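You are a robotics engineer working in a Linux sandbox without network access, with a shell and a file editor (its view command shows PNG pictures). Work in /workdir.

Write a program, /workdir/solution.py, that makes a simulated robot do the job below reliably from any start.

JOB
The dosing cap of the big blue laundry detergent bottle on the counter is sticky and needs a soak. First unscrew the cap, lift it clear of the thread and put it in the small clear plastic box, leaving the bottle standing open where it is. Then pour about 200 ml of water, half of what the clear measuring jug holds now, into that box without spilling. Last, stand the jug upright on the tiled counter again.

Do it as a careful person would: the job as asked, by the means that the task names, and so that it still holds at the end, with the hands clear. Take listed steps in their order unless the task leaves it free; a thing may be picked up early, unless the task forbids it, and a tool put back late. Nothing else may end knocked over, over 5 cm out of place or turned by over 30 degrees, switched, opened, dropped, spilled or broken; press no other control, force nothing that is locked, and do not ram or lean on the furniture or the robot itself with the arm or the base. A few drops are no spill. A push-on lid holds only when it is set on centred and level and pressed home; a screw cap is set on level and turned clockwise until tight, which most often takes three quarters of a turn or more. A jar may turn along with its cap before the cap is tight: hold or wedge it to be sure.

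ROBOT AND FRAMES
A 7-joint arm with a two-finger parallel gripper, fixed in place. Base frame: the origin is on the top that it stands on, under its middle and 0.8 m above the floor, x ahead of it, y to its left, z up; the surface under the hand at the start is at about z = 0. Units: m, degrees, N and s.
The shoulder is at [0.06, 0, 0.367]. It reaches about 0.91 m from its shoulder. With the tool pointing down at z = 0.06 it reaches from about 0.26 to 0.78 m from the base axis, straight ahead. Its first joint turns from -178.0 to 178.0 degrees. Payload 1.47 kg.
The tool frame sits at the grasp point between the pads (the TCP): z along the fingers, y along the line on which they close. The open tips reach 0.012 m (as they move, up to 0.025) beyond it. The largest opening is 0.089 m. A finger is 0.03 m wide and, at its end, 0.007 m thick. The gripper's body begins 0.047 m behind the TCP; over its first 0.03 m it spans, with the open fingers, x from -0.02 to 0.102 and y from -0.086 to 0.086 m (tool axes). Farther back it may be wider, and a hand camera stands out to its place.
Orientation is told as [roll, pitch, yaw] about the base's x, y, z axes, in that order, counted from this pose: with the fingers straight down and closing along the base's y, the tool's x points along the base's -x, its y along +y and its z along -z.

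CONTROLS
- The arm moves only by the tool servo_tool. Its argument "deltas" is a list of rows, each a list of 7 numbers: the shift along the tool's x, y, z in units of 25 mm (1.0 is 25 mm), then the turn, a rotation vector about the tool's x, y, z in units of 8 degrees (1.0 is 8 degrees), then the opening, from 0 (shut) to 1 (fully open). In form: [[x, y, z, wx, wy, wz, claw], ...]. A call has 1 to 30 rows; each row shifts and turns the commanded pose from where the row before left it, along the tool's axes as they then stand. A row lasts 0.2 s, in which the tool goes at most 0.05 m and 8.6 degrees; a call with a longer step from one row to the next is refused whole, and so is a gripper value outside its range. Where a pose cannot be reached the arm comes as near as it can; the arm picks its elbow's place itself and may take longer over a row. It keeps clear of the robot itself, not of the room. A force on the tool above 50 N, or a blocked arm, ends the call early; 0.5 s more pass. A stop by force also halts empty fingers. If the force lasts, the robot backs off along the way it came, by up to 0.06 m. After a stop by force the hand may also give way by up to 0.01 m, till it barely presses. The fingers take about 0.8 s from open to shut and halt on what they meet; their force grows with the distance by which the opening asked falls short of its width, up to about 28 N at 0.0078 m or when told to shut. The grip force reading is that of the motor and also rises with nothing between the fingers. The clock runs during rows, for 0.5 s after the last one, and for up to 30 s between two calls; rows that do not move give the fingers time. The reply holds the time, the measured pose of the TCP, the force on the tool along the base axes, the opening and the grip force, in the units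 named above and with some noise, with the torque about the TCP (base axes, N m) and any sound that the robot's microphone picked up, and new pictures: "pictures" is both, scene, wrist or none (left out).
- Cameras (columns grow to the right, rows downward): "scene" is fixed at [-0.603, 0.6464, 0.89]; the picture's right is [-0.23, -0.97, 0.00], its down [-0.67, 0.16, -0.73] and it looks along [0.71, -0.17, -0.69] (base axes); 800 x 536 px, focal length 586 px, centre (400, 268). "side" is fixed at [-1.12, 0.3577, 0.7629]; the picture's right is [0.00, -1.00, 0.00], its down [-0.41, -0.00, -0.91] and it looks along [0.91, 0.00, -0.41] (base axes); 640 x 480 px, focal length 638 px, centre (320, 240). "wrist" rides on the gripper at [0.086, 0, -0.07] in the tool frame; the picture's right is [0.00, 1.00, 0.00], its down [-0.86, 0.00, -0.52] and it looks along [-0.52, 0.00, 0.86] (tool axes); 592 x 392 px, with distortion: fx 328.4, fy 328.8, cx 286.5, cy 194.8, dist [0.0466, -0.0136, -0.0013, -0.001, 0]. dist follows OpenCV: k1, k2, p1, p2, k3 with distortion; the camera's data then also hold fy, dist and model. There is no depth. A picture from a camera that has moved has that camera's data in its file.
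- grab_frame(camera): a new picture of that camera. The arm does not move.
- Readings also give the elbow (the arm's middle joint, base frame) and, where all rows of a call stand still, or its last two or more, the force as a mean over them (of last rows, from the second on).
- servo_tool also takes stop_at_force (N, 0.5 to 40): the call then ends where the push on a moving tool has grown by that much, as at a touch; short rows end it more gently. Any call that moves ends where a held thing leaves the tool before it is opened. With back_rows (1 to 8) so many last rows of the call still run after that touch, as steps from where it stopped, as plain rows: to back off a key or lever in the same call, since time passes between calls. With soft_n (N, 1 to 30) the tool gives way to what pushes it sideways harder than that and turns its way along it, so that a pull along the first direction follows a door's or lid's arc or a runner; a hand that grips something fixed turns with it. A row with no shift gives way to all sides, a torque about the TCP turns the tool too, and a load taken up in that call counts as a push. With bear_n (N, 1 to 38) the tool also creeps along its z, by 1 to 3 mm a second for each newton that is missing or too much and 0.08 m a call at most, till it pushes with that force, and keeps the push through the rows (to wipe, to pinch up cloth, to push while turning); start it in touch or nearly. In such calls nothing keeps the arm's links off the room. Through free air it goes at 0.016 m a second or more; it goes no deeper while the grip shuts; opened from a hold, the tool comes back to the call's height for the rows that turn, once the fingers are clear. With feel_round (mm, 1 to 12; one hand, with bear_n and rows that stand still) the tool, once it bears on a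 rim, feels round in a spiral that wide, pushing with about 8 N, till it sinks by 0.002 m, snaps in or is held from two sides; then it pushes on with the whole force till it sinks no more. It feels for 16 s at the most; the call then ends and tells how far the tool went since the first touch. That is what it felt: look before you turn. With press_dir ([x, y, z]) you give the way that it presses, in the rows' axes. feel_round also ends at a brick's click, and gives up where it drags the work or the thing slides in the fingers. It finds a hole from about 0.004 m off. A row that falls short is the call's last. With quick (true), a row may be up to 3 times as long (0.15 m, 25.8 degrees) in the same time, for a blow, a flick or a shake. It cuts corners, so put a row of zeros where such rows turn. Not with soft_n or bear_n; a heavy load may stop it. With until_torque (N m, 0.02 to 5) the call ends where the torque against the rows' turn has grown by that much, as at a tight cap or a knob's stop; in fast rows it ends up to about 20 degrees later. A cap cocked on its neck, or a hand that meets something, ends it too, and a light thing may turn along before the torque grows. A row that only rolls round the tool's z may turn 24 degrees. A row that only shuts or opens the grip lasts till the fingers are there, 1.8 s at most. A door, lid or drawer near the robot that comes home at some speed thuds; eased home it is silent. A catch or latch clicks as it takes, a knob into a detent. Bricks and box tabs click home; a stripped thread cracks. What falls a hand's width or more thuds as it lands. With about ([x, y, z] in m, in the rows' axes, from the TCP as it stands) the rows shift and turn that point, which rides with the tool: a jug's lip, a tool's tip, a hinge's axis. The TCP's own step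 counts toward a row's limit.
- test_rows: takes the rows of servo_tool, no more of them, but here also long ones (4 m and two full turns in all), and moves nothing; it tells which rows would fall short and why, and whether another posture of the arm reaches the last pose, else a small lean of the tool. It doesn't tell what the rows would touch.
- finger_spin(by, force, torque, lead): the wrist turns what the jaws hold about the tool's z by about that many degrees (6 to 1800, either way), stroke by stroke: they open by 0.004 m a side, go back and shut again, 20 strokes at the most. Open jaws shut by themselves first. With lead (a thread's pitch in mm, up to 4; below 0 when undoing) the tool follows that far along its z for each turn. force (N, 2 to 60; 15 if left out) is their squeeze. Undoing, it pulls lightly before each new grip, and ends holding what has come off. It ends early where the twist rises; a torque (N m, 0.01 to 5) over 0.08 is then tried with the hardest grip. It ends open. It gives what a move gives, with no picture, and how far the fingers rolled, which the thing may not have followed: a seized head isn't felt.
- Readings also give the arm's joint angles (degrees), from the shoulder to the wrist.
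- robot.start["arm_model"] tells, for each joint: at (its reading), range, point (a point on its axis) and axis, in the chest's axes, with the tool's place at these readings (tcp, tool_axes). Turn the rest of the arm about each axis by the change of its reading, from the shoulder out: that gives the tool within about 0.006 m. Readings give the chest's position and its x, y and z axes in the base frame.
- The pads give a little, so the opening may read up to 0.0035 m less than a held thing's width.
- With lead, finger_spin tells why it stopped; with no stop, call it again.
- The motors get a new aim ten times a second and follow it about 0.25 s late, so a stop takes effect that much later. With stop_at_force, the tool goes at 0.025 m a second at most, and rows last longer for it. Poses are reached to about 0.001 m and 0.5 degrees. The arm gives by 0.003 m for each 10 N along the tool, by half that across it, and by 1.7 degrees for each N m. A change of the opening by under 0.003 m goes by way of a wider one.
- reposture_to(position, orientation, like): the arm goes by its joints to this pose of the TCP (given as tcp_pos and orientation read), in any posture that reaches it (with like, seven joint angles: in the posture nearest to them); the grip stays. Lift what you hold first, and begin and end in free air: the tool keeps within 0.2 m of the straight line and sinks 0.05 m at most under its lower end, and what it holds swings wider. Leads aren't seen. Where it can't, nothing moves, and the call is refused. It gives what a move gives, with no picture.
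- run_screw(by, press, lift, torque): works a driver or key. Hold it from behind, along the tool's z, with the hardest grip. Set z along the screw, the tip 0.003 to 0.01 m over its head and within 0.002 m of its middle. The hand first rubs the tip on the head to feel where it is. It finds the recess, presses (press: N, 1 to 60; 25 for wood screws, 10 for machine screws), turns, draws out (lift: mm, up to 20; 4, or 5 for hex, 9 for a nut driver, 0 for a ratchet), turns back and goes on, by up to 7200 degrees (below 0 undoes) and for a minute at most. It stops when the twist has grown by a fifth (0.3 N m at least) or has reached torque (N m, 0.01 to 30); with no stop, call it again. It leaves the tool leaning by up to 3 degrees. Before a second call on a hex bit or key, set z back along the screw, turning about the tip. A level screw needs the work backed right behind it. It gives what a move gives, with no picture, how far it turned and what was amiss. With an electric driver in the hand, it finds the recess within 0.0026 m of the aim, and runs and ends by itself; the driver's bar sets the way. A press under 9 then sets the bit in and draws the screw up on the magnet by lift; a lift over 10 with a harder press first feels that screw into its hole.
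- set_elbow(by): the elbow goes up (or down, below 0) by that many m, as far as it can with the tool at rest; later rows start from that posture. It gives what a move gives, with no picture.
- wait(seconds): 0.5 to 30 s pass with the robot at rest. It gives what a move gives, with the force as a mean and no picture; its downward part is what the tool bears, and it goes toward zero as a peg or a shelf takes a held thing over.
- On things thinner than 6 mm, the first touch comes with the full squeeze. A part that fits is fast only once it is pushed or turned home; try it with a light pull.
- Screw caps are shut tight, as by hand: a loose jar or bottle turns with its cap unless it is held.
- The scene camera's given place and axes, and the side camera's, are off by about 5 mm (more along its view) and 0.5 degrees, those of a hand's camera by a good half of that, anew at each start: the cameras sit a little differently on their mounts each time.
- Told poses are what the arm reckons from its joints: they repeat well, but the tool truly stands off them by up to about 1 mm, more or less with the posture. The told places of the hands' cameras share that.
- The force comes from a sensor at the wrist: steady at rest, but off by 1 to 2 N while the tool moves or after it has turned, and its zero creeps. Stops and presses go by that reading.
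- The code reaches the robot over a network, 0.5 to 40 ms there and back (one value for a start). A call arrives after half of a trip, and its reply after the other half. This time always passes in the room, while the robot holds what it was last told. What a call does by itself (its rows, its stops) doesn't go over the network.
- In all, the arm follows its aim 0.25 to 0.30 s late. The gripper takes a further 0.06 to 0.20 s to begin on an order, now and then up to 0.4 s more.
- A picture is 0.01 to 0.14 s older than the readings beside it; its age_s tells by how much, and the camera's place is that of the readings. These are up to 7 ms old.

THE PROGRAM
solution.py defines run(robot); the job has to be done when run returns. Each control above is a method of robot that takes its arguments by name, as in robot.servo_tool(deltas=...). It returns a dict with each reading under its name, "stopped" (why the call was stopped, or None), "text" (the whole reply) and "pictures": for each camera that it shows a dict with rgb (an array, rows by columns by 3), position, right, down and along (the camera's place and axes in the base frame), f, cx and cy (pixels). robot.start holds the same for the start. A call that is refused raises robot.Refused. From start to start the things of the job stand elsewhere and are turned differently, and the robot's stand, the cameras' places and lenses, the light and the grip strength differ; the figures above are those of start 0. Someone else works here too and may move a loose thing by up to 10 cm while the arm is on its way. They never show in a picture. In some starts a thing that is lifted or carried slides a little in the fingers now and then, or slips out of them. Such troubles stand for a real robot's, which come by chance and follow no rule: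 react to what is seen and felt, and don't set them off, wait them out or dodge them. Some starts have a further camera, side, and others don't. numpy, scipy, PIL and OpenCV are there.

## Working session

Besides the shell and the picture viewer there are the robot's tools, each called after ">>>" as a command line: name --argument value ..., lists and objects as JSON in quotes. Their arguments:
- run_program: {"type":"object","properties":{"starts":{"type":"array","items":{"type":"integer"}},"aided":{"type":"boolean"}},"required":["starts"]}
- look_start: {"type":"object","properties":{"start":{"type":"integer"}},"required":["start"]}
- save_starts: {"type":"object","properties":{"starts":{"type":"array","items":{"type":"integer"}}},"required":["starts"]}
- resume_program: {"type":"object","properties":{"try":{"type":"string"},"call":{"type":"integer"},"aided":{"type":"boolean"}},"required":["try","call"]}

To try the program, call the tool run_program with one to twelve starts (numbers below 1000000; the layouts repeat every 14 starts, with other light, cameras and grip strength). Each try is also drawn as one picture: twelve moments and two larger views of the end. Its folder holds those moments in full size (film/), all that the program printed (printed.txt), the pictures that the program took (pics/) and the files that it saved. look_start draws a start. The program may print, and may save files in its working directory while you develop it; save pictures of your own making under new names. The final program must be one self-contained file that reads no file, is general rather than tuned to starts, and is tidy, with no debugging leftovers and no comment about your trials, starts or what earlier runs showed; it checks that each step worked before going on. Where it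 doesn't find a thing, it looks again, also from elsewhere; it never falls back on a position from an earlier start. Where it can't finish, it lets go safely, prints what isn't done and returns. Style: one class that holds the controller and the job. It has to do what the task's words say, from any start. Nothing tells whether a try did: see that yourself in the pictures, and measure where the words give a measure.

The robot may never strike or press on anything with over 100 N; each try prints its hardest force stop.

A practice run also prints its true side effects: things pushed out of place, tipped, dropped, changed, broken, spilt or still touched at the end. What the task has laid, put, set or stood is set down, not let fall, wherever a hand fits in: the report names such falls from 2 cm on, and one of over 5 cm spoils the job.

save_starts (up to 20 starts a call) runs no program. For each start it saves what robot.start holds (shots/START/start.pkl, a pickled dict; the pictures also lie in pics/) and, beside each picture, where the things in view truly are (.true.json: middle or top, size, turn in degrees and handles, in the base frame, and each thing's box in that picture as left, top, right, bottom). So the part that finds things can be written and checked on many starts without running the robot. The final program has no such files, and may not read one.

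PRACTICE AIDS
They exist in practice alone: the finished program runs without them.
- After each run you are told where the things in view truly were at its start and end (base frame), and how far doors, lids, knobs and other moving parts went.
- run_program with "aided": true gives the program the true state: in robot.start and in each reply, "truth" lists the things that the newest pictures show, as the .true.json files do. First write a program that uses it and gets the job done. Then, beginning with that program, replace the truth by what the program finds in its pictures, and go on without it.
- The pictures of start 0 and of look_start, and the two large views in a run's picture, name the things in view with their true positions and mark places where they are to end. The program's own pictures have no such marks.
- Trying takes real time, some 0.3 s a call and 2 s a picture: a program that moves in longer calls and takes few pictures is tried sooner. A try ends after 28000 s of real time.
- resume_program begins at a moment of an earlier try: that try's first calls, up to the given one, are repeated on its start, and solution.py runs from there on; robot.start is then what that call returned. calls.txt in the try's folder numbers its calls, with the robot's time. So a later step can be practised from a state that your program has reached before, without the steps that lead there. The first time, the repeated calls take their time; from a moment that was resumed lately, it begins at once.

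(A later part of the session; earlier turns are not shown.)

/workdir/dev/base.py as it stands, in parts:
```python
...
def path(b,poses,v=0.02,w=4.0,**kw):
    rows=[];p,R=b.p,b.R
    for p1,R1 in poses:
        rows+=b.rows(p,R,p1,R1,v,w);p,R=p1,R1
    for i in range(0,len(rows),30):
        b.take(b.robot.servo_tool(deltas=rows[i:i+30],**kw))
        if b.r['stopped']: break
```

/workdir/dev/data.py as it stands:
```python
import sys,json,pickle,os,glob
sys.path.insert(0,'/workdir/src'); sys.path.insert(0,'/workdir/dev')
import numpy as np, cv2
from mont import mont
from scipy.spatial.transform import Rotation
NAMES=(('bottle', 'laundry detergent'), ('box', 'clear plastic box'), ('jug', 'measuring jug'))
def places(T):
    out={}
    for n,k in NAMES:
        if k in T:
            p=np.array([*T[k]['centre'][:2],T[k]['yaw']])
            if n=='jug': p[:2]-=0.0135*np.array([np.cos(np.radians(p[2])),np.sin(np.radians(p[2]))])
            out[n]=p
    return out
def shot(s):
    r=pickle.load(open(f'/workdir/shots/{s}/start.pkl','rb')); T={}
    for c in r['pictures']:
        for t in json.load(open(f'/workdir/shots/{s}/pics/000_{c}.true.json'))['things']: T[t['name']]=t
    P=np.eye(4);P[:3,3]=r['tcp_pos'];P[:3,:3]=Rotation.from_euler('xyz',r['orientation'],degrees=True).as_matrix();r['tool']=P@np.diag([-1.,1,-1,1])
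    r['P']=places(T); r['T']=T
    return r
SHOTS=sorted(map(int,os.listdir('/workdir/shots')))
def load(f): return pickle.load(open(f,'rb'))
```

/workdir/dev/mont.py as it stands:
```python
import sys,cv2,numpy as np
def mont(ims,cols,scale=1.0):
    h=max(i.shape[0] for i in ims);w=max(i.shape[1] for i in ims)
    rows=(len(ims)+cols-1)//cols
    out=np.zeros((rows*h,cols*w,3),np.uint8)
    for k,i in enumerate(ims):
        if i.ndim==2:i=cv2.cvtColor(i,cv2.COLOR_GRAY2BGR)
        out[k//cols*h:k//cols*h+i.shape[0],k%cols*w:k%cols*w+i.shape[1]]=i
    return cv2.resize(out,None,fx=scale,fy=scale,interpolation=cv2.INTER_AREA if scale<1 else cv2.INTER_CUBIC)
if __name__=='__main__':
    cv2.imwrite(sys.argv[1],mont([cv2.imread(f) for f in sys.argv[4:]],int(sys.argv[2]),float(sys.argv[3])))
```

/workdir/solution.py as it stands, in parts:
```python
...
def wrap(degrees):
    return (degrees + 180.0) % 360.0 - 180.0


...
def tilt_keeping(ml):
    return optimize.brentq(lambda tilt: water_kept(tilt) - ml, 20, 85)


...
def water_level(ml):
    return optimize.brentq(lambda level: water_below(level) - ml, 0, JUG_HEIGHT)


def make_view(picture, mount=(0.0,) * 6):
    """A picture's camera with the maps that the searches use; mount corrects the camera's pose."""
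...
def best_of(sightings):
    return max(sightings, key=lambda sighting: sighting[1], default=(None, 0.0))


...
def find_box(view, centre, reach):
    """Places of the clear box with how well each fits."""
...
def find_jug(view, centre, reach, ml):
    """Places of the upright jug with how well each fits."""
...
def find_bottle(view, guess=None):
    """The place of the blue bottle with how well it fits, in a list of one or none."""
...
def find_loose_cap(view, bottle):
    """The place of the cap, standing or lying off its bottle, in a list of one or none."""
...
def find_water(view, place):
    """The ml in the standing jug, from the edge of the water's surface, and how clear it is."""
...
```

```bash
cd /workdir/dev && cat > t_new.py <<'E'
from data import *
sys.path.insert(0,'/workdir')
from solution import *
from multiprocessing import Pool
MO={r:np.r_[m[:3],0,0,m[3]] for r,m in load('mounts.pkl').items()}
def err(p,P,k=1): return f'{1000*(p[0]-P[0]):.0f},{1000*(p[1]-P[1]):.0f},{wrap(k*(p[2]-P[2]))/k:.0f}'
def one(r):
    out=r[12:]; nb=0
    for f in sorted(glob.glob(r+'/*.pkl')):
        d=load(f); v=make_view(d['pic'],MO[r]); P=d['P']
        if 'bottle' in f and d['tool'][2,3]<.28 and d['opening']>.07 and nb<2:
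            nb+=1; p,s=best_of(find_bottle(v,P['bottle']+(0,0,-24*(nb==2)))); out+=f' B[{err(p,P["bottle"],2)} {s:.2f}]'
        if 'box' in f and d['opening']>.08 and int(f[-10:-8])>4:
            p,s=best_of(find_box(v,P['box'],.35)); c,cs=best_of(find_loose_cap(v,P.get('bottle',(5,5,0)))); out+=f' X[{err(p,P["box"],2)} {s:.2f}] C[{err(c,d["T"]["lid"]["centre"])} {cs:.2f}]'
        if 'jug' in f and d['opening']>.08 and int(f[-10:-8])>4:
            p,s=best_of(find_jug(v,P['jug'],.1,200 if 'W' in out else 400)); ml,ws=find_water(v,p); out+=f' W[{s:.2f} {ml:.0f} {ws:.2f}]'
        if d['held']=='jug' and 'box' in P and 'H' not in out and d['tool'][2,3]>.2:
            p,s=best_of(find_box(v,P['box'],.11)); out+=f' H[{err(p,P["box"],2)} {s:.2f}]'
    return out
if __name__=='__main__':
    cv2.setNumThreads(1)
    with Pool(2) as p: print(*p.map(one,list(MO)),sep='\n')
E
OMP_NUM_THREADS=1 python t_new.py; cd ..; python -c "
from solution import *
print(tilt_keeping(200),tilt_keeping(220),tilt_keeping(400),water_level(400),water_level(200))"
```

```text
start0 B[-1,1,-2 0.94] B[1,-0,0 0.97] X[-1,1,1 0.46] C[1,-0,-0 0.99] W[0.35 405 0.54] H[-5,1,-1 0.30] W[0.38 219 0.65] X[-2,1,1 0.45] C[0,-0,-0 0.99]
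start1 B[0,2,0 0.92] B[-1,2,2 0.96] X[1,1,1 0.54] C[-0,-1,-0 1.00] W[0.34 120 0.46] H[-0,1,0 0.38] W[0.36 268 0.51] X[-1,1,1 0.54] C[-1,-1,-0 0.99]
start11 B[1,1,2 0.96] B[0,0,0 0.96] X[-1,2,0 0.56] C[-1,1,-0 0.98] W[0.34 120 0.51] H[-0,1,0 0.42] W[0.34 223 0.43] X[0,2,0 0.54] C[-1,1,-0 0.99]
start12 B[-0,3,2 0.89] B[0,3,0 0.92] X[-2,-2,-1 0.49] C[-2,-3,-0 0.96] W[0.34 404 0.57] H[-1,0,0 0.27] W[0.42 219 0.62] X[-2,-3,-0 0.52] C[-2,-2,-0 0.96]
start13 B[1,-1,0 0.86] B[1,0,-2 0.93] X[-1,-2,-1 0.47] C[-2,-2,-0 0.96] W[0.51 410 0.62]
start2 B[-0,-1,0 0.97] B[1,0,2 0.97] X[-2,-1,0 0.45] C[0,-3,-0 0.99] W[0.33 337 0.52] H[-2,0,-0 0.31] W[0.37 244 0.68] X[-2,-1,1 0.44] C[-1,-2,-0 0.99]
start3 B[-1,0,2 0.96] B[-2,0,2 0.98] X[-1,1,1 0.46] C[-1,2,-0 0.97] W[0.50 406 0.69] H[-3,2,-0 0.37] W[0.44 219 0.68] X[-1,0,1 0.44] C[-1,1,-0 0.97]
start4 B[1,1,0 0.96] B[-0,2,0 0.96] X[-0,1,1 0.49] C[-0,-0,-0 0.99] W[0.31 400 0.44] H[7,7,-0 0.17] W[0.28 294 0.43] X[-0,2,1 0.48] C[-0,-1,-0 0.99]
start5 B[-3,0,-2 0.91] B[-5,-1,-4 0.94] X[-3,-1,0 0.51] C[-3,-3,-0 0.97] W[0.41 396 0.42] H[-1,-3,-1 0.21] W[0.36 220 0.45] X[-4,-1,0 0.47] C[-3,-3,-0 0.97]
start6 B[-0,-3,-2 0.92] B[3,-0,0 0.93]
start7 B[-1,0,-2 0.93] B[-1,-1,-2 0.95] X[-1,1,-0 0.49] C[-1,-3,-0 0.96] W[0.35 403 0.40] H[-2,1,-1 0.38] W[0.35 232 0.43] X[-2,0,0 0.49] C[-2,-1,-0 0.96]
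start8 B[-1,-0,4 0.97] B[-2,1,-2 0.98] X[-0,0,0 0.44] C[-1,1,-0 0.96] W[0.51 405 0.60] H[-2,3,-0 0.31] W[0.44 223 0.64] X[-1,1,0 0.48] C[0,1,-0 0.97]
start9 B[2,-2,2 0.93] X[-1,0,1 0.43] C[-1,-1,-0 0.96] W[0.51 400 0.68] H[-2,-2,0 0.35] W[0.39 240 0.70] X[-2,-2,-0 0.49] C[1,0,-0 0.97]
start10 B[2,1,-2 0.95] B[1,2,2 0.95] X[0,3,1 0.50] C[-0,1,-0 0.99] W[0.27 136 0.37] H[5,1,-0 0.29] W[0.22 242 0.22] X[0,2,1 0.47] C[-0,0,-0 0.99]
start16 B[1,0,0 0.96] B[1,-0,6 0.97] X[-0,0,1 0.45] C[-0,-1,-0 0.98] W[0.34 330 0.53] H[2,2,0 0.33] W[0.43 207 0.66] X[0,1,1 0.47] C[-1,-1,-0 0.99]
62.05557397752733 61.01190089409371 52.845304234889284 0.0548491622220923 0.030314566017034552
```

```bash
cd /workdir && cat build.sh && wc -l src/*.py && cat src/a_head.py src/b_vision.py
```

```text
cat src/a_head.py src/b_vision.py src/c_class.py src/d_look.py src/e_job.py $1 > solution.py
  187 src/a_head.py
  340 src/b_vision.py
  247 src/c_class.py
   86 src/d_look.py
  396 src/e_job.py
   43 src/z_log.py
 1299 total
"""Unscrew the detergent cap, put it in the clear box and pour half of the jug's water over it."""

import itertools

import cv2
import numpy as np
from scipy import ndimage, optimize
from scipy.spatial.transform import Rotation

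# Lengths are in m and angles in degrees. A pose is a 4 x 4 matrix in the base frame; the place
# of a thing that stands on the counter is (x, y, yaw).
DOWN = np.diag([-1.0, 1.0, -1.0, 1.0])
FULL_OPENING = 0.089
TRAVEL_HEIGHT = 0.40
LOOKOUT_HEIGHT = 0.46
CLOSE_HEIGHT = 0.28

CAP_RADIUS = 0.029
CAP_HEIGHT = 0.040
CAP_TOP = 0.287
CAP_EDGE = (0.0273, 0.285)
CAP_GRIP_DEPTH = 0.012
THREAD_PITCH = 0.004

BOX_HALF = (0.055, 0.082)
BOX_RIM = 0.056
BOX_FLOOR = 0.006

# The jug's frame sits under its axis, with x towards the handle and the spout on the other side.
JUG_HEIGHT = 0.145
JUG_FOOT_RADIUS = 0.050
JUG_RIM_RADIUS = 0.060
JUG_WALL = 0.002
JUG_FLOOR = 0.004
JUG_LIP = np.array([-0.073, 0.0, JUG_HEIGHT])
PINCH_HEIGHT = 0.123
PINCH_OPENING = 0.034
WATER_ML = 400.0
POUR_ML = 200.0
POUR_HEAD = 3.0  # The flow dies down while the water still stands this much tilt over the lip.

# For each thing: the height to look at, and the score from which a sighting counts as sure.
LOOK_AT = {"bottle": 0.2, "box": 0.03, "jug": 0.1, "cap": 0.03}
SURE = {"bottle": 0.85, "box": 0.39, "jug": 0.27, "cap": 0.8}

# An upright block is (x, y, yaw, half length, half width, corner radius, top).
STAND_BLOCKS = [
    (0.005, 0.047, 0.0, 0.137, 0.175, 0.0, 0.102),
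    (0.06, 0.0, 0.0, 0.064, 0.064, 0.064, 0.45),
    (-0.095, 0.175, 0.0, 0.035, 0.035, 0.035, 1.0),
]
# Balls (x, y, z, radius) that cover the wrist, the gripper's body and its camera, in tool axes.
HAND_BALLS = np.array([
    (0, 0, -0.25, 0.055), (0, 0, -0.19, 0.048), (0, 0, -0.14, 0.048),
    (0, 0.028, -0.085, 0.04), (0, -0.028, -0.085, 0.04), (-0.04, 0, -0.095, 0.025),
    (0.086, 0, -0.072, 0.027), (0.055, 0, -0.115, 0.02),
])
# The outline of a fully open finger as the hand's camera sees it, in tool axes.
FINGER_OUTLINE = np.array([
    (-0.0143, 0.0444, -0.018), (-0.0143, 0.0444, 0.011), (0.0135, 0.0444, 0.011),
    (0.0142, 0.0465, 0.012), (0.0142, 0.0526, 0.012), (0.0142, 0.0526, -0.0045),
    (0.0142, 0.0537, -0.0055), (0.0142, 0.0537, -0.027),
])


def shift(x=0.0, y=0.0, z=0.0):
    pose = np.eye(4)
    pose[:3, 3] = x, y, z
    return pose


def turn(axis, degrees):
    i, j = {"x": (1, 2), "y": (2, 0), "z": (0, 1)}[axis]
    pose = np.eye(4)
    pose[i, i] = pose[j, j] = np.cos(np.radians(degrees))
    pose[j, i] = np.sin(np.radians(degrees))
    pose[i, j] = -pose[j, i]
    return pose


def standing(place, z=0.0):
    return shift(place[0], place[1], z) @ turn("z", place[2])


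def transform(pose, points):
    return np.asarray(points) @ pose[:3, :3].T + pose[:3, 3]


def wrap(degrees):
    return (degrees + 180.0) % 360.0 - 180.0


def bearing(vector):
    return np.degrees(np.arctan2(vector[..., 1], vector[..., 0]))


def gap(a, b):
    """Distance and angle between two poses."""
    angle = Rotation.from_matrix(a[:3, :3].T @ b[:3, :3]).magnitude()
    return np.linalg.norm(a[:3, 3] - b[:3, 3]), np.degrees(angle)


def apart(a, b):
    """The distance between two places."""
    return np.hypot(a[0] - b[0], a[1] - b[1])


def blend(a, b, share):
    """The pose that lies a share of the straight way from a to b."""
    twist = Rotation.from_matrix(a[:3, :3].T @ b[:3, :3]).as_rotvec()
    pose = a + share * (b - a)
    pose[:3, :3] = a[:3, :3] @ Rotation.from_rotvec(share * twist).as_matrix()
    return pose


def resample(poses, step, spin, ease=False):
    """Poses along a path, without its first one, at most step and spin apart."""
    lengths = [max(d / step, a / spin, 1e-6) for d, a in map(gap, poses[:-1], poses[1:])]
    marks = np.r_[0.0, np.cumsum(lengths)]
    count = int(np.ceil(marks[-1])) + (2 if ease else 0)
    speed = np.ones(count)
    if ease:
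        speed = np.minimum(np.minimum(np.arange(1, count + 1), np.arange(count, 0, -1)), 3)
    path = []
    for mark in np.cumsum(speed) / speed.sum() * marks[-1]:
        k = min(np.searchsorted(marks, mark) - 1, len(lengths) - 1)
        path.append(blend(poses[k], poses[k + 1], (mark - marks[k]) / lengths[k]))
    return path


def block_distance(points, block):
    x, y, yaw, half_x, half_y, corner, top = block
    local = transform(np.linalg.inv(standing((x, y, yaw))), points)
    out = np.abs(local[..., :2]) - (half_x - corner, half_y - corner)
    side = np.linalg.norm(np.maximum(out, 0), axis=-1) + np.minimum(out.max(-1), 0) - corner
    over = local[..., 2] - top
    return np.where((side > 0) & (over > 0), np.hypot(side, over), np.maximum(side, over))


def hull_distance(points, corners):
    """How far points lie outside the convex hull of some corners, seen from above."""
    hull = cv2.convexHull(np.float32(corners))[:, 0].astype(float)
    distance, inside = np.inf, len(hull) > 2
    for a, b in zip(hull, np.roll(hull, -1, 0)):
        edge, offset = b - a, points[..., :2] - a
        along = np.clip(offset @ edge / max(edge @ edge, 1e-9), 0, 1)
        distance = np.minimum(distance, np.linalg.norm(offset - along[..., None] * edge, axis=-1))
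        inside = inside & (edge[0] * offset[..., 1] - edge[1] * offset[..., 0] >= 0)
    return np.where(inside, 0.0, distance)


def jug_radius(z):
    return JUG_FOOT_RADIUS + (JUG_RIM_RADIUS - JUG_FOOT_RADIUS) * z / JUG_HEIGHT


def jug_balls(pinch, sag=0.0):
    """Small balls over the held jug's wall, spout and handle, in tool axes."""
    wall = [(jug_radius(z) * np.cos(a), jug_radius(z) * np.sin(a), z, 0.002)
            for z in np.linspace(-sag, JUG_HEIGHT, 3) for a in np.radians(range(0, 360, 30))]
    front = [(-jug_radius(z), 0, z, 0.002) for z in (0.025, 0.05, 0.095, 0.12)]
    handle = [(0.094, 0, z, 0.012) for z in (0.035, 0.08, 0.13)]
    balls = np.array(wall + front + handle + [(*JUG_LIP, 0.002)])
    return np.c_[transform(np.linalg.inv(pinch), balls[:, :3]), balls[:, 3]]


def water_kept(tilt):
    """The ml that stay in the jug when it is tilted towards its spout."""
    z = np.linspace(JUG_FLOOR, JUG_HEIGHT, 300)
    radius = jug_radius(z) - JUG_WALL
    shore = -JUG_LIP[0] - JUG_WALL - (JUG_HEIGHT - z) / np.tan(np.radians(tilt))
    c = np.clip(shore / radius, -1, 1)
    return 1e6 * np.mean(radius ** 2 * (np.arccos(c) - c * np.sqrt(1 - c * c))) * (z[-1] - z[0])


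def tilt_keeping(ml):
    return optimize.brentq(lambda tilt: water_kept(tilt) - ml, 20, 85)


def water_below(level):
    """The ml in the upright jug when it is filled to a height."""
    low, high = jug_radius(JUG_FLOOR) - JUG_WALL, jug_radius(level) - JUG_WALL
    return 1e6 * np.pi * (level - JUG_FLOOR) * (low * low + low * high + high * high) / 3


def water_level(ml):
    return optimize.brentq(lambda level: water_below(level) - ml, 0, JUG_HEIGHT)


def make_view(picture, mount=(0.0,) * 6):
    """A picture's camera with the maps that the searches use; mount corrects the camera's pose."""
    pose = np.eye(4)
    pose[:3] = np.transpose([picture[key] for key in ("right", "down", "along", "position")])
    lens = np.array([[picture["f"], 0, picture["cx"] - 0.5],
                     [0, picture.get("fy", picture["f"]), picture["cy"] - 0.5], [0, 0, 1]])
    rgb = cv2.GaussianBlur(np.float32(picture["rgb"]), (0, 0), 0.8) + 6
    light = np.log(rgb.mean(2))
    tint = cv2.GaussianBlur(np.log(rgb) - light[..., None], (0, 0), 1.0)
    plain = (light > np.median(light)) & (np.ptp(tint, axis=2) < np.median(np.ptp(tint, axis=2)))
    tint -= np.median(tint[plain], 0) if plain.any() else 0
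    red, green, blue = tint.transpose(2, 0, 1)
    shade = light - np.percentile(light, 90)
    slope = np.dstack([cv2.Scharr(np.exp(shade), -1, *way) for way in ((1, 0), (0, 1))]) / 32
    edges = slope / (cv2.dilate(np.linalg.norm(slope, axis=2), np.ones((5, 5))) + 0.007)[..., None]
    pale = np.float32((np.ptp(tint, axis=2) < 0.25) & (shade > -1.0))
    bluish = (blue - red > 0.45) & (blue - green > 0.25) & (green - red > 0.08)
    brownish = (red > green) & (green > blue)
    return {"pose": pose @ small_moves([mount])[0], "lens": lens, "dist": np.array(picture.get("dist", [0.0] * 5)),
            "edges": edges, "pale edges": edges * cv2.dilate(pale, None)[..., None],
            "shade": shade, "blue": bluish, "murk": (1 - pale) * ~bluish,
            "vivid": np.float32((np.ptp(tint, axis=2) > 0.3) & ~bluish & ~brownish & (shade > -2))}


def project(view, points):
    """Pixel columns and rows of points; those out of sight land off the picture."""
    local = transform(np.linalg.inv(view["pose"]), points)
    depth = np.maximum(local[..., 2], 1e-4)
    x, y = np.clip(local[..., 0] / depth, -1.4, 1.4), np.clip(local[..., 1] / depth, -1.4, 1.4)
    k1, k2, p1, p2, k3 = view["dist"]
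    r2 = x * x + y * y
    gain = 1 + r2 * (k1 + r2 * (k2 + r2 * k3)) + 2 * (p1 * y + p2 * x)
    (fx, _, cx), (_, fy, cy), _ = view["lens"]
    return np.stack([fx * (x * gain + p2 * r2) + cx, fy * (y * gain + p1 * r2) + cy], -1)


def unproject(view, pixels, z):
    """Where the rays of some pixels meet the level z; far off if they don't."""
    flat = cv2.undistortPoints(np.float64(pixels).reshape(-1, 1, 2), view["lens"], view["dist"])
    rays = np.c_[flat[:, 0], np.ones(len(flat))] @ view["pose"][:3, :3].T
    eye = view["pose"][:3, 3]
    return eye[:2] + rays[:, :2] * (z - eye[2]) / np.minimum(rays[:, 2:], -1e-3)


def sample(image, pixels):
    values = cv2.remap(image, np.float32(pixels).reshape(-1, pixels.shape[-2], 2), None,
                       cv2.INTER_LINEAR)
    return values.reshape(pixels.shape[:-1] + image.shape[2:])


def dashes(*lines, spacing=0.006):
    """An outline: short dashes, each a pair of points, along some polylines."""
    found = []
    for line in map(np.array, lines):
        marks = np.r_[0, np.cumsum(np.linalg.norm(np.diff(line, axis=0), axis=1))]
        steps = np.linspace(0, marks[-1], max(round(marks[-1] / spacing), 1) + 1)
        points = np.transpose([np.interp(steps, marks, column) for column in line.T])
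        found.append(np.stack([points[:-1], points[1:]], 1))
    return np.vstack(found)


def loop(half_x, half_y, corner, z):
    """A level rectangle with round corners, as a closed polyline."""
    angles = np.radians(np.r_[2.5:360:5, 2.5])
    rays = np.c_[np.cos(angles), np.sin(angles)]
    return np.c_[np.sign(rays) * (half_x - corner, half_y - corner) + corner * rays, [z] * len(rays)]


def circle(radius, z):
    return loop(radius, radius, radius, z)


def jug_rim():
    """The outer and the inner edge of the jug's rim with its spout."""
    angles = np.arange(-180, 181, 2)
    ring = np.c_[-np.cos(np.radians(angles)), np.sin(np.radians(angles)), 0 * angles]
    spout = np.interp(abs(angles), (0, 3, 10, 15, 20, 25, 32), (12.3, 11.7, 7.5, 4.5, 2.4, 1, 0))
    return dashes(*[ring * (radius + spout[:, None] / 1000) + (0, 0, JUG_HEIGHT - 0.0005)
                    for radius in (JUG_RIM_RADIUS, JUG_RIM_RADIUS - 0.0024)], spacing=0.003)


def jug_handle():
    top = [(0.062, 0.135), (0.083, 0.135), (0.092, 0.131), (0.096, 0.122)]
    return np.vstack([
        dashes(*[[(x, y, z) for x, z in top] for y in (-0.0108, 0.0108)],
               [(0.099, -0.008, 0.127), (0.099, 0.008, 0.127)], spacing=0.003),
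        dashes(*[[(x, y, 0.122), (x - 0.003, y, 0.03)] for x in (0.091, 0.099) for y in (-0.01, 0.01)],
               spacing=0.012)])


def flanks(view, pose, low, high):
    """The two lines that bound a round thing between two (radius, z) as a camera sees it."""
    eye = transform(np.linalg.inv(pose), view["pose"][:3, 3])
    radius = low[0] + (high[0] - low[0]) * (eye[2] - low[1]) / (high[1] - low[1])
    if np.hypot(*eye[:2]) < 1.3 * radius:
        return []
    spread = np.degrees(np.arccos(radius / np.hypot(*eye[:2])))
    return [transform(turn("z", bearing(eye) + side), [(r, 0, z) for r, z in (low, high)])
            for side in (-spread, spread)]


def edge_match(view, outline, poses, layer="pale edges"):
    """How well an outline lies on the picture's edges (0 to 1), for each of some poses."""
    points = outline.reshape(-1, 3) @ poses[:, :3, :3].transpose(0, 2, 1) + poses[:, None, :3, 3]
    ends = project(view, points).reshape(len(poses), -1, 2, 2)
    along = ends[:, :, 1] - ends[:, :, 0]
    along /= np.linalg.norm(along, axis=-1, keepdims=True) + 1e-9
    edge = sample(view[layer], ends.mean(2))
    across = edge[..., 0] * along[..., 1] - edge[..., 1] * along[..., 0]
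    return np.maximum(np.abs(across) - 2 * np.abs((edge * along).sum(-1)), 0).mean(1)


def climb(score, start, steps, spans, rounds=4):
    """The best values near a start and their score, by ever finer grids."""
    best, steps = np.array(start, float), np.array(steps, float)
    for _ in range(rounds):
        grid = best + steps * list(itertools.product(*[sorted(range(-n, n + 1), key=abs)
                                                       for n in spans]))
        scores = np.concatenate([score(grid[k:k + 500]) for k in range(0, len(grid), 500)])
        best, steps, spans = grid[np.argmax(scores)], steps / 2, np.minimum(spans, 2)
    return best, scores.max()


def best_of(sightings):
    return max(sightings, key=lambda sighting: sighting[1], default=(None, 0.0))


def evolve(score, middle, spans):
    """The best values within some spans and their score, where they lie on a narrow ridge."""
    dice = np.random.default_rng(0)
    pool = dice.uniform(-1, 1, (4000, len(middle)))
    scores = np.concatenate([score(middle + part * spans) for part in np.split(pool, 8)])
    for keep in np.geomspace(200, 20, 30).astype(int):
        best = np.argsort(-scores)[:keep]
        a, b, c = pool[dice.choice(best, (3, 400))]
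        tries = np.clip(a + dice.uniform(0.05, 0.7, (400, 1)) * (b - c), -1, 1)
        pool, scores = np.vstack([pool[best], tries]), np.r_[scores[best], score(middle + tries * spans)]
    return middle + pool[np.argmax(scores)] * spans, scores.max()


def small_moves(values):
    """Poses from rows of a shift and a rotation vector."""
    values = np.asarray(values)
    poses = np.tile(np.eye(4), (len(values), 1, 1))
    poses[:, :3, :3] = Rotation.from_rotvec(values[:, 3:], degrees=True).as_matrix()
    poses[:, :3, 3] = values[:, :3]
    return poses


def standing_poses(places):
    return small_moves(np.insert(places, [2, 2, 2], 0.0, axis=1))


def murk(view, spots, z):
    """The share of dark or coloured pixels where a clear thing would stand."""
    patch = np.array([(x, y, z) for x in np.linspace(-0.035, 0.035, 5)
                      for y in np.linspace(-0.035, 0.035, 5)])
    return sample(view["murk"], project(view, spots[:, None] * (1, 1, 0) + patch)).mean(1)


def search(view, outline, yaws, centre, reach, count=4):
    """Likely places of a clear thing within reach of a centre, from its level outlines."""
    cell, ways, rim = 0.004, 12, 30
    size = 2 * int(reach / cell) + 1
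    corner = np.array(centre[:2]) - cell * (size // 2)
    strength = np.linalg.norm(view["pale edges"], axis=2)
    rows, columns = np.nonzero(strength > 0.35)
    if not len(rows):
        return []
    pixels, strength = np.c_[columns, rows], strength[rows, columns]
    onward = pixels + view["pale edges"][rows, columns, ::-1] * (1, -1)
    votes = {}
    for z in np.unique(outline[:, 0, 2]):
        spots = unproject(view, pixels, z)
        way = np.round(bearing(unproject(view, onward, z) - spots) / 180 * ways).astype(int) % ways
        cells = np.round((spots - corner) / cell + rim).astype(int)
        inside = ((cells >= 0) & (cells < size + 2 * rim)).all(1)
        maps = np.zeros((ways, size + 2 * rim, size + 2 * rim), np.float32)
        np.maximum.at(maps, (way[inside], *cells[inside].T), strength[inside])
        maps = np.maximum(maps, 0.6 * np.maximum(np.roll(maps, 1, 0), np.roll(maps, -1, 0)))
        votes[z] = [np.maximum(m, 0.7 * cv2.dilate(m, None)) for m in maps]
        votes[z] = np.array(votes[z]) - cv2.blur(np.mean(votes[z], 0), (7, 7))
    scores = np.zeros((len(yaws), size, size), np.float32)
    for score, yaw in zip(scores, yaws):
        for (a, b), z in zip(transform(turn("z", yaw), outline), outline[:, 0, 2]):
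            i, j = np.round((a + b)[:2] / 2 / cell + rim).astype(int)
            score += votes[z][round(bearing(b - a) / 180 * ways) % ways][i:i + size, j:j + size]
    spots = np.dstack([corner + cell * np.indices((size, size)).transpose(1, 2, 0),
                       np.full((size, size), np.mean(list(votes)))])
    murky = cv2.blur(sample(view["murk"], project(view, spots)), (19, 19))
    best, places = scores.max(0) * (1 - murky), []
    for _ in range(count):
        i, j = np.unravel_index(np.argmax(best), best.shape)
        places.append(np.array([*(corner + cell * np.array([i, j])), yaws[scores[:, i, j].argmax()]]))
        best[max(i - 5, 0):i + 6, max(j - 5, 0):j + 6] = -np.inf
    return places


def find_box(view, centre, reach):
    """Places of the clear box with how well each fits."""
    outline = dashes(loop(0.0555, 0.083, 0.022, BOX_RIM), loop(0.0445, 0.068, 0.014, BOX_FLOOR))

    def fit(places):
        return edge_match(view, outline, standing_poses(places)) * (1 - murk(view, places, 0.02))

    return [climb(fit, place, (0.001, 0.001, 1.2), (4, 4, 3), 3)
            for place in search(view, outline, np.arange(0, 180, 6), centre, reach)]


def find_jug(view, centre, reach, ml):
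    """Places of the upright jug with how well each fits."""
    level = water_level(ml)
    rounds = [circle(JUG_FOOT_RADIUS, 0.002), circle(jug_radius(level) - JUG_WALL, level)]
    body = dashes(circle(JUG_RIM_RADIUS - 0.0005, JUG_HEIGHT), *rounds)

    def fit(outline):
        return lambda places: edge_match(view, outline, standing_poses(places))

    found = []
    for place in search(view, body, [0], centre, reach):
        sides = flanks(view, standing(place), (JUG_FOOT_RADIUS, 0), (JUG_RIM_RADIUS, JUG_HEIGHT))
        outline = np.vstack([body, dashes(*sides)]) if sides else body
        place, score = climb(fit(outline), place, (0.001, 0.001, 0), (6, 6, 0), 3)
        turned = np.vstack([jug_rim(), jug_handle()])
        found.append((climb(fit(turned), place, (0.0007, 0.0007, 1.5), (1, 1, 120), 2)[0], score))
    return found


def find_mount(view, tool):
    """How the hand's camera sits off its told pose, from the outline of the open fingers."""
    outline = transform(np.linalg.inv(view["pose"]) @ tool,
                        dashes(FINGER_OUTLINE, FINGER_OUTLINE * (1, -1, 1), spacing=0.0015))

    def fit(moves):
        return edge_match(view, outline, view["pose"] @ small_moves(-moves), "edges")

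    rough, _ = climb(fit, np.zeros(6), (0.0006, 0.0006, 0.0014, 0, 0, 0), (12, 12, 7, 0, 0, 0), 1)
    return climb(fit, rough, (0.0003, 0.0003, 0.0006, 0, 0, 0.25), (2, 2, 2, 0, 0, 3), 3)


def largest_blob(mask):
    labels, _ = ndimage.label(cv2.morphologyEx(np.uint8(mask), cv2.MORPH_CLOSE, np.ones((5, 5))))
    largest = 1 + np.argmax(np.bincount(labels.ravel(), minlength=2)[1:])
    return np.uint8(ndimage.binary_fill_holes(labels == largest))


def silhouette(view, parts, pose):
    """The pixels that some convex parts cover."""
    mask = np.zeros(view["shade"].shape, np.uint8)
    for part in parts:
        corners = np.int32(16 * project(view, transform(pose, part)))
        cv2.fillConvexPoly(mask, cv2.convexHull(corners), 1, shift=4)
    return mask


def bottle_parts():
    lower = np.vstack([loop(0.082, 0.045, 0.035, 0), loop(0.081, 0.044, 0.035, 0.12)])
    upper = np.vstack([loop(0.081, 0.044, 0.035, 0.12), loop(0.079, 0.043, 0.035, 0.17),
                       loop(0.068, 0.039, 0.033, 0.205), circle(0.03, 0.24)])
    upper[:, 0] = np.minimum(upper[:, 0], 0.027)
    handle = [(x, y, z) for y in (-0.009, 0.009)
              for x, z in ((0.02, 0.12), (0.075, 0.12), (0.073, 0.2), (0.06, 0.22), (0.02, 0.23))]
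    cap = np.vstack([circle(CAP_RADIUS, 0.24), circle(CAP_RADIUS, CAP_TOP)])
    return [lower[1::3], upper[1::3], handle, cap[1::3]]


def overlap(view, blob, parts):
    """A score for places of a shape: how well it covers a blob, of which a part may be hidden."""
    area = cv2.countNonZero(blob)

    def fit(places):
        masks = (silhouette(view, parts, pose) for pose in standing_poses(places))
        return [cv2.countNonZero(mask & blob) / (0.6 * area + 0.4 * cv2.countNonZero(mask | blob))
                for mask in masks]

    return fit


def find_bottle(view, guess=None):
    """The place of the blue bottle with how well it fits, in a list of one or none."""
    blob = largest_blob(view["blue"])
    if blob.sum() < 600:
        return []
    fit = overlap(view, blob, bottle_parts())
    if guess is None or fit([guess])[0] < 0.8:
        middle = unproject(view, np.mean(np.nonzero(blob), 1)[::-1], 0.17)[0]
        guess = climb(fit, (*middle, 0), (0.02, 0.02, 40), (4, 4, 4), 3)[0]
    place, score = best_of([climb(fit, guess + (0, 0, flip), (0.004, 0.004, 8), (2, 2, 3), 3)
                            for flip in (0, 180)])
    sides = flanks(view, standing(place), (CAP_RADIUS, CAP_TOP - CAP_HEIGHT), CAP_EDGE)
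    outline = dashes(circle(*CAP_EDGE), *sides, spacing=0.003)
    place, _ = climb(lambda tries: edge_match(view, outline, standing_poses(tries), "edges"),
                     place, (0.0006, 0.0006, 0), (12, 12, 0), 3)
    return [(place, score)]


def find_loose_cap(view, bottle):
    """The place of the cap, standing or lying off its bottle, in a list of one or none."""
    hidden = cv2.dilate(silhouette(view, bottle_parts(), standing(bottle)), np.ones((25, 25)))
    blob = largest_blob(ndimage.binary_opening(view["blue"] & (hidden == 0), np.ones((9, 9))))
    if blob.sum() < 150:
        return []
    upright = np.vstack([circle(CAP_RADIUS, 0.003), circle(CAP_EDGE[0], CAP_HEIGHT + 0.003)])[::2]
    lying = transform(shift(-0.023, 0, CAP_RADIUS) @ turn("y", 90), upright)
    middle = unproject(view, np.mean(np.nonzero(blob), 1)[::-1], 0.026)[0]
    return [best_of([climb(overlap(view, blob, [shape]), (*middle, 0), (0.003, 0.003, 20),
                           (2, 2, turns), 3) for shape, turns in ((upright, 0), (lying, 4))])]


def find_held_jug(view, tool, pinch):
    """The tool's pose in the frame of the jug that it holds, and how well that fits."""
    held = np.linalg.inv(pinch)
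    jug = tool @ held
    foot = dashes(circle(JUG_FOOT_RADIUS, 0.002), spacing=0.003)
    mouth = cv2.erode(silhouette(view, [jug_rim()[:, 0]], jug), np.ones((15, 15)))
    sides = flanks(view, jug, (JUG_FOOT_RADIUS, 0), (JUG_RIM_RADIUS, JUG_HEIGHT))
    if jug[2, 2] > 0.8:  # Under water the foot seems nearer than it is.
        foot = foot[sample(mouth, project(view, transform(jug, foot[:, 0]))) == 0]
    outline = np.vstack([jug_rim(), foot] + [dashes(side) for side in sides])
    outline = outline[sample(np.ones_like(mouth), project(view, transform(jug, outline[:, 0]))) > 0]

    def fit(moves):
        return edge_match(view, outline, tool @ small_moves(moves) @ held)

    move, score = evolve(fit, (0, 0, 0.006, 0, 0, 0), (0.008, 0.002, 0.012, 2, 9, 1.5))
    return pinch @ np.linalg.inv(small_moves([move])[0]), score


def find_water(view, place):
    """The ml in the standing jug, from the edge of the water's surface, and how clear it is."""
    ring = dashes(circle(JUG_FOOT_RADIUS, 0), spacing=0.003)

    def fit(tries):
        poses = small_moves(np.c_[tries, 0 * tries])
        poses[:, :3, :3] *= (jug_radius(tries[:, 2, None, None]) - JUG_WALL) / JUG_FOOT_RADIUS
        return edge_match(view, ring, poses)

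    surface, score = evolve(fit, (*place[:2], 0.041), (0.003, 0.003, 0.021))
    return water_below(surface[2]), score
```

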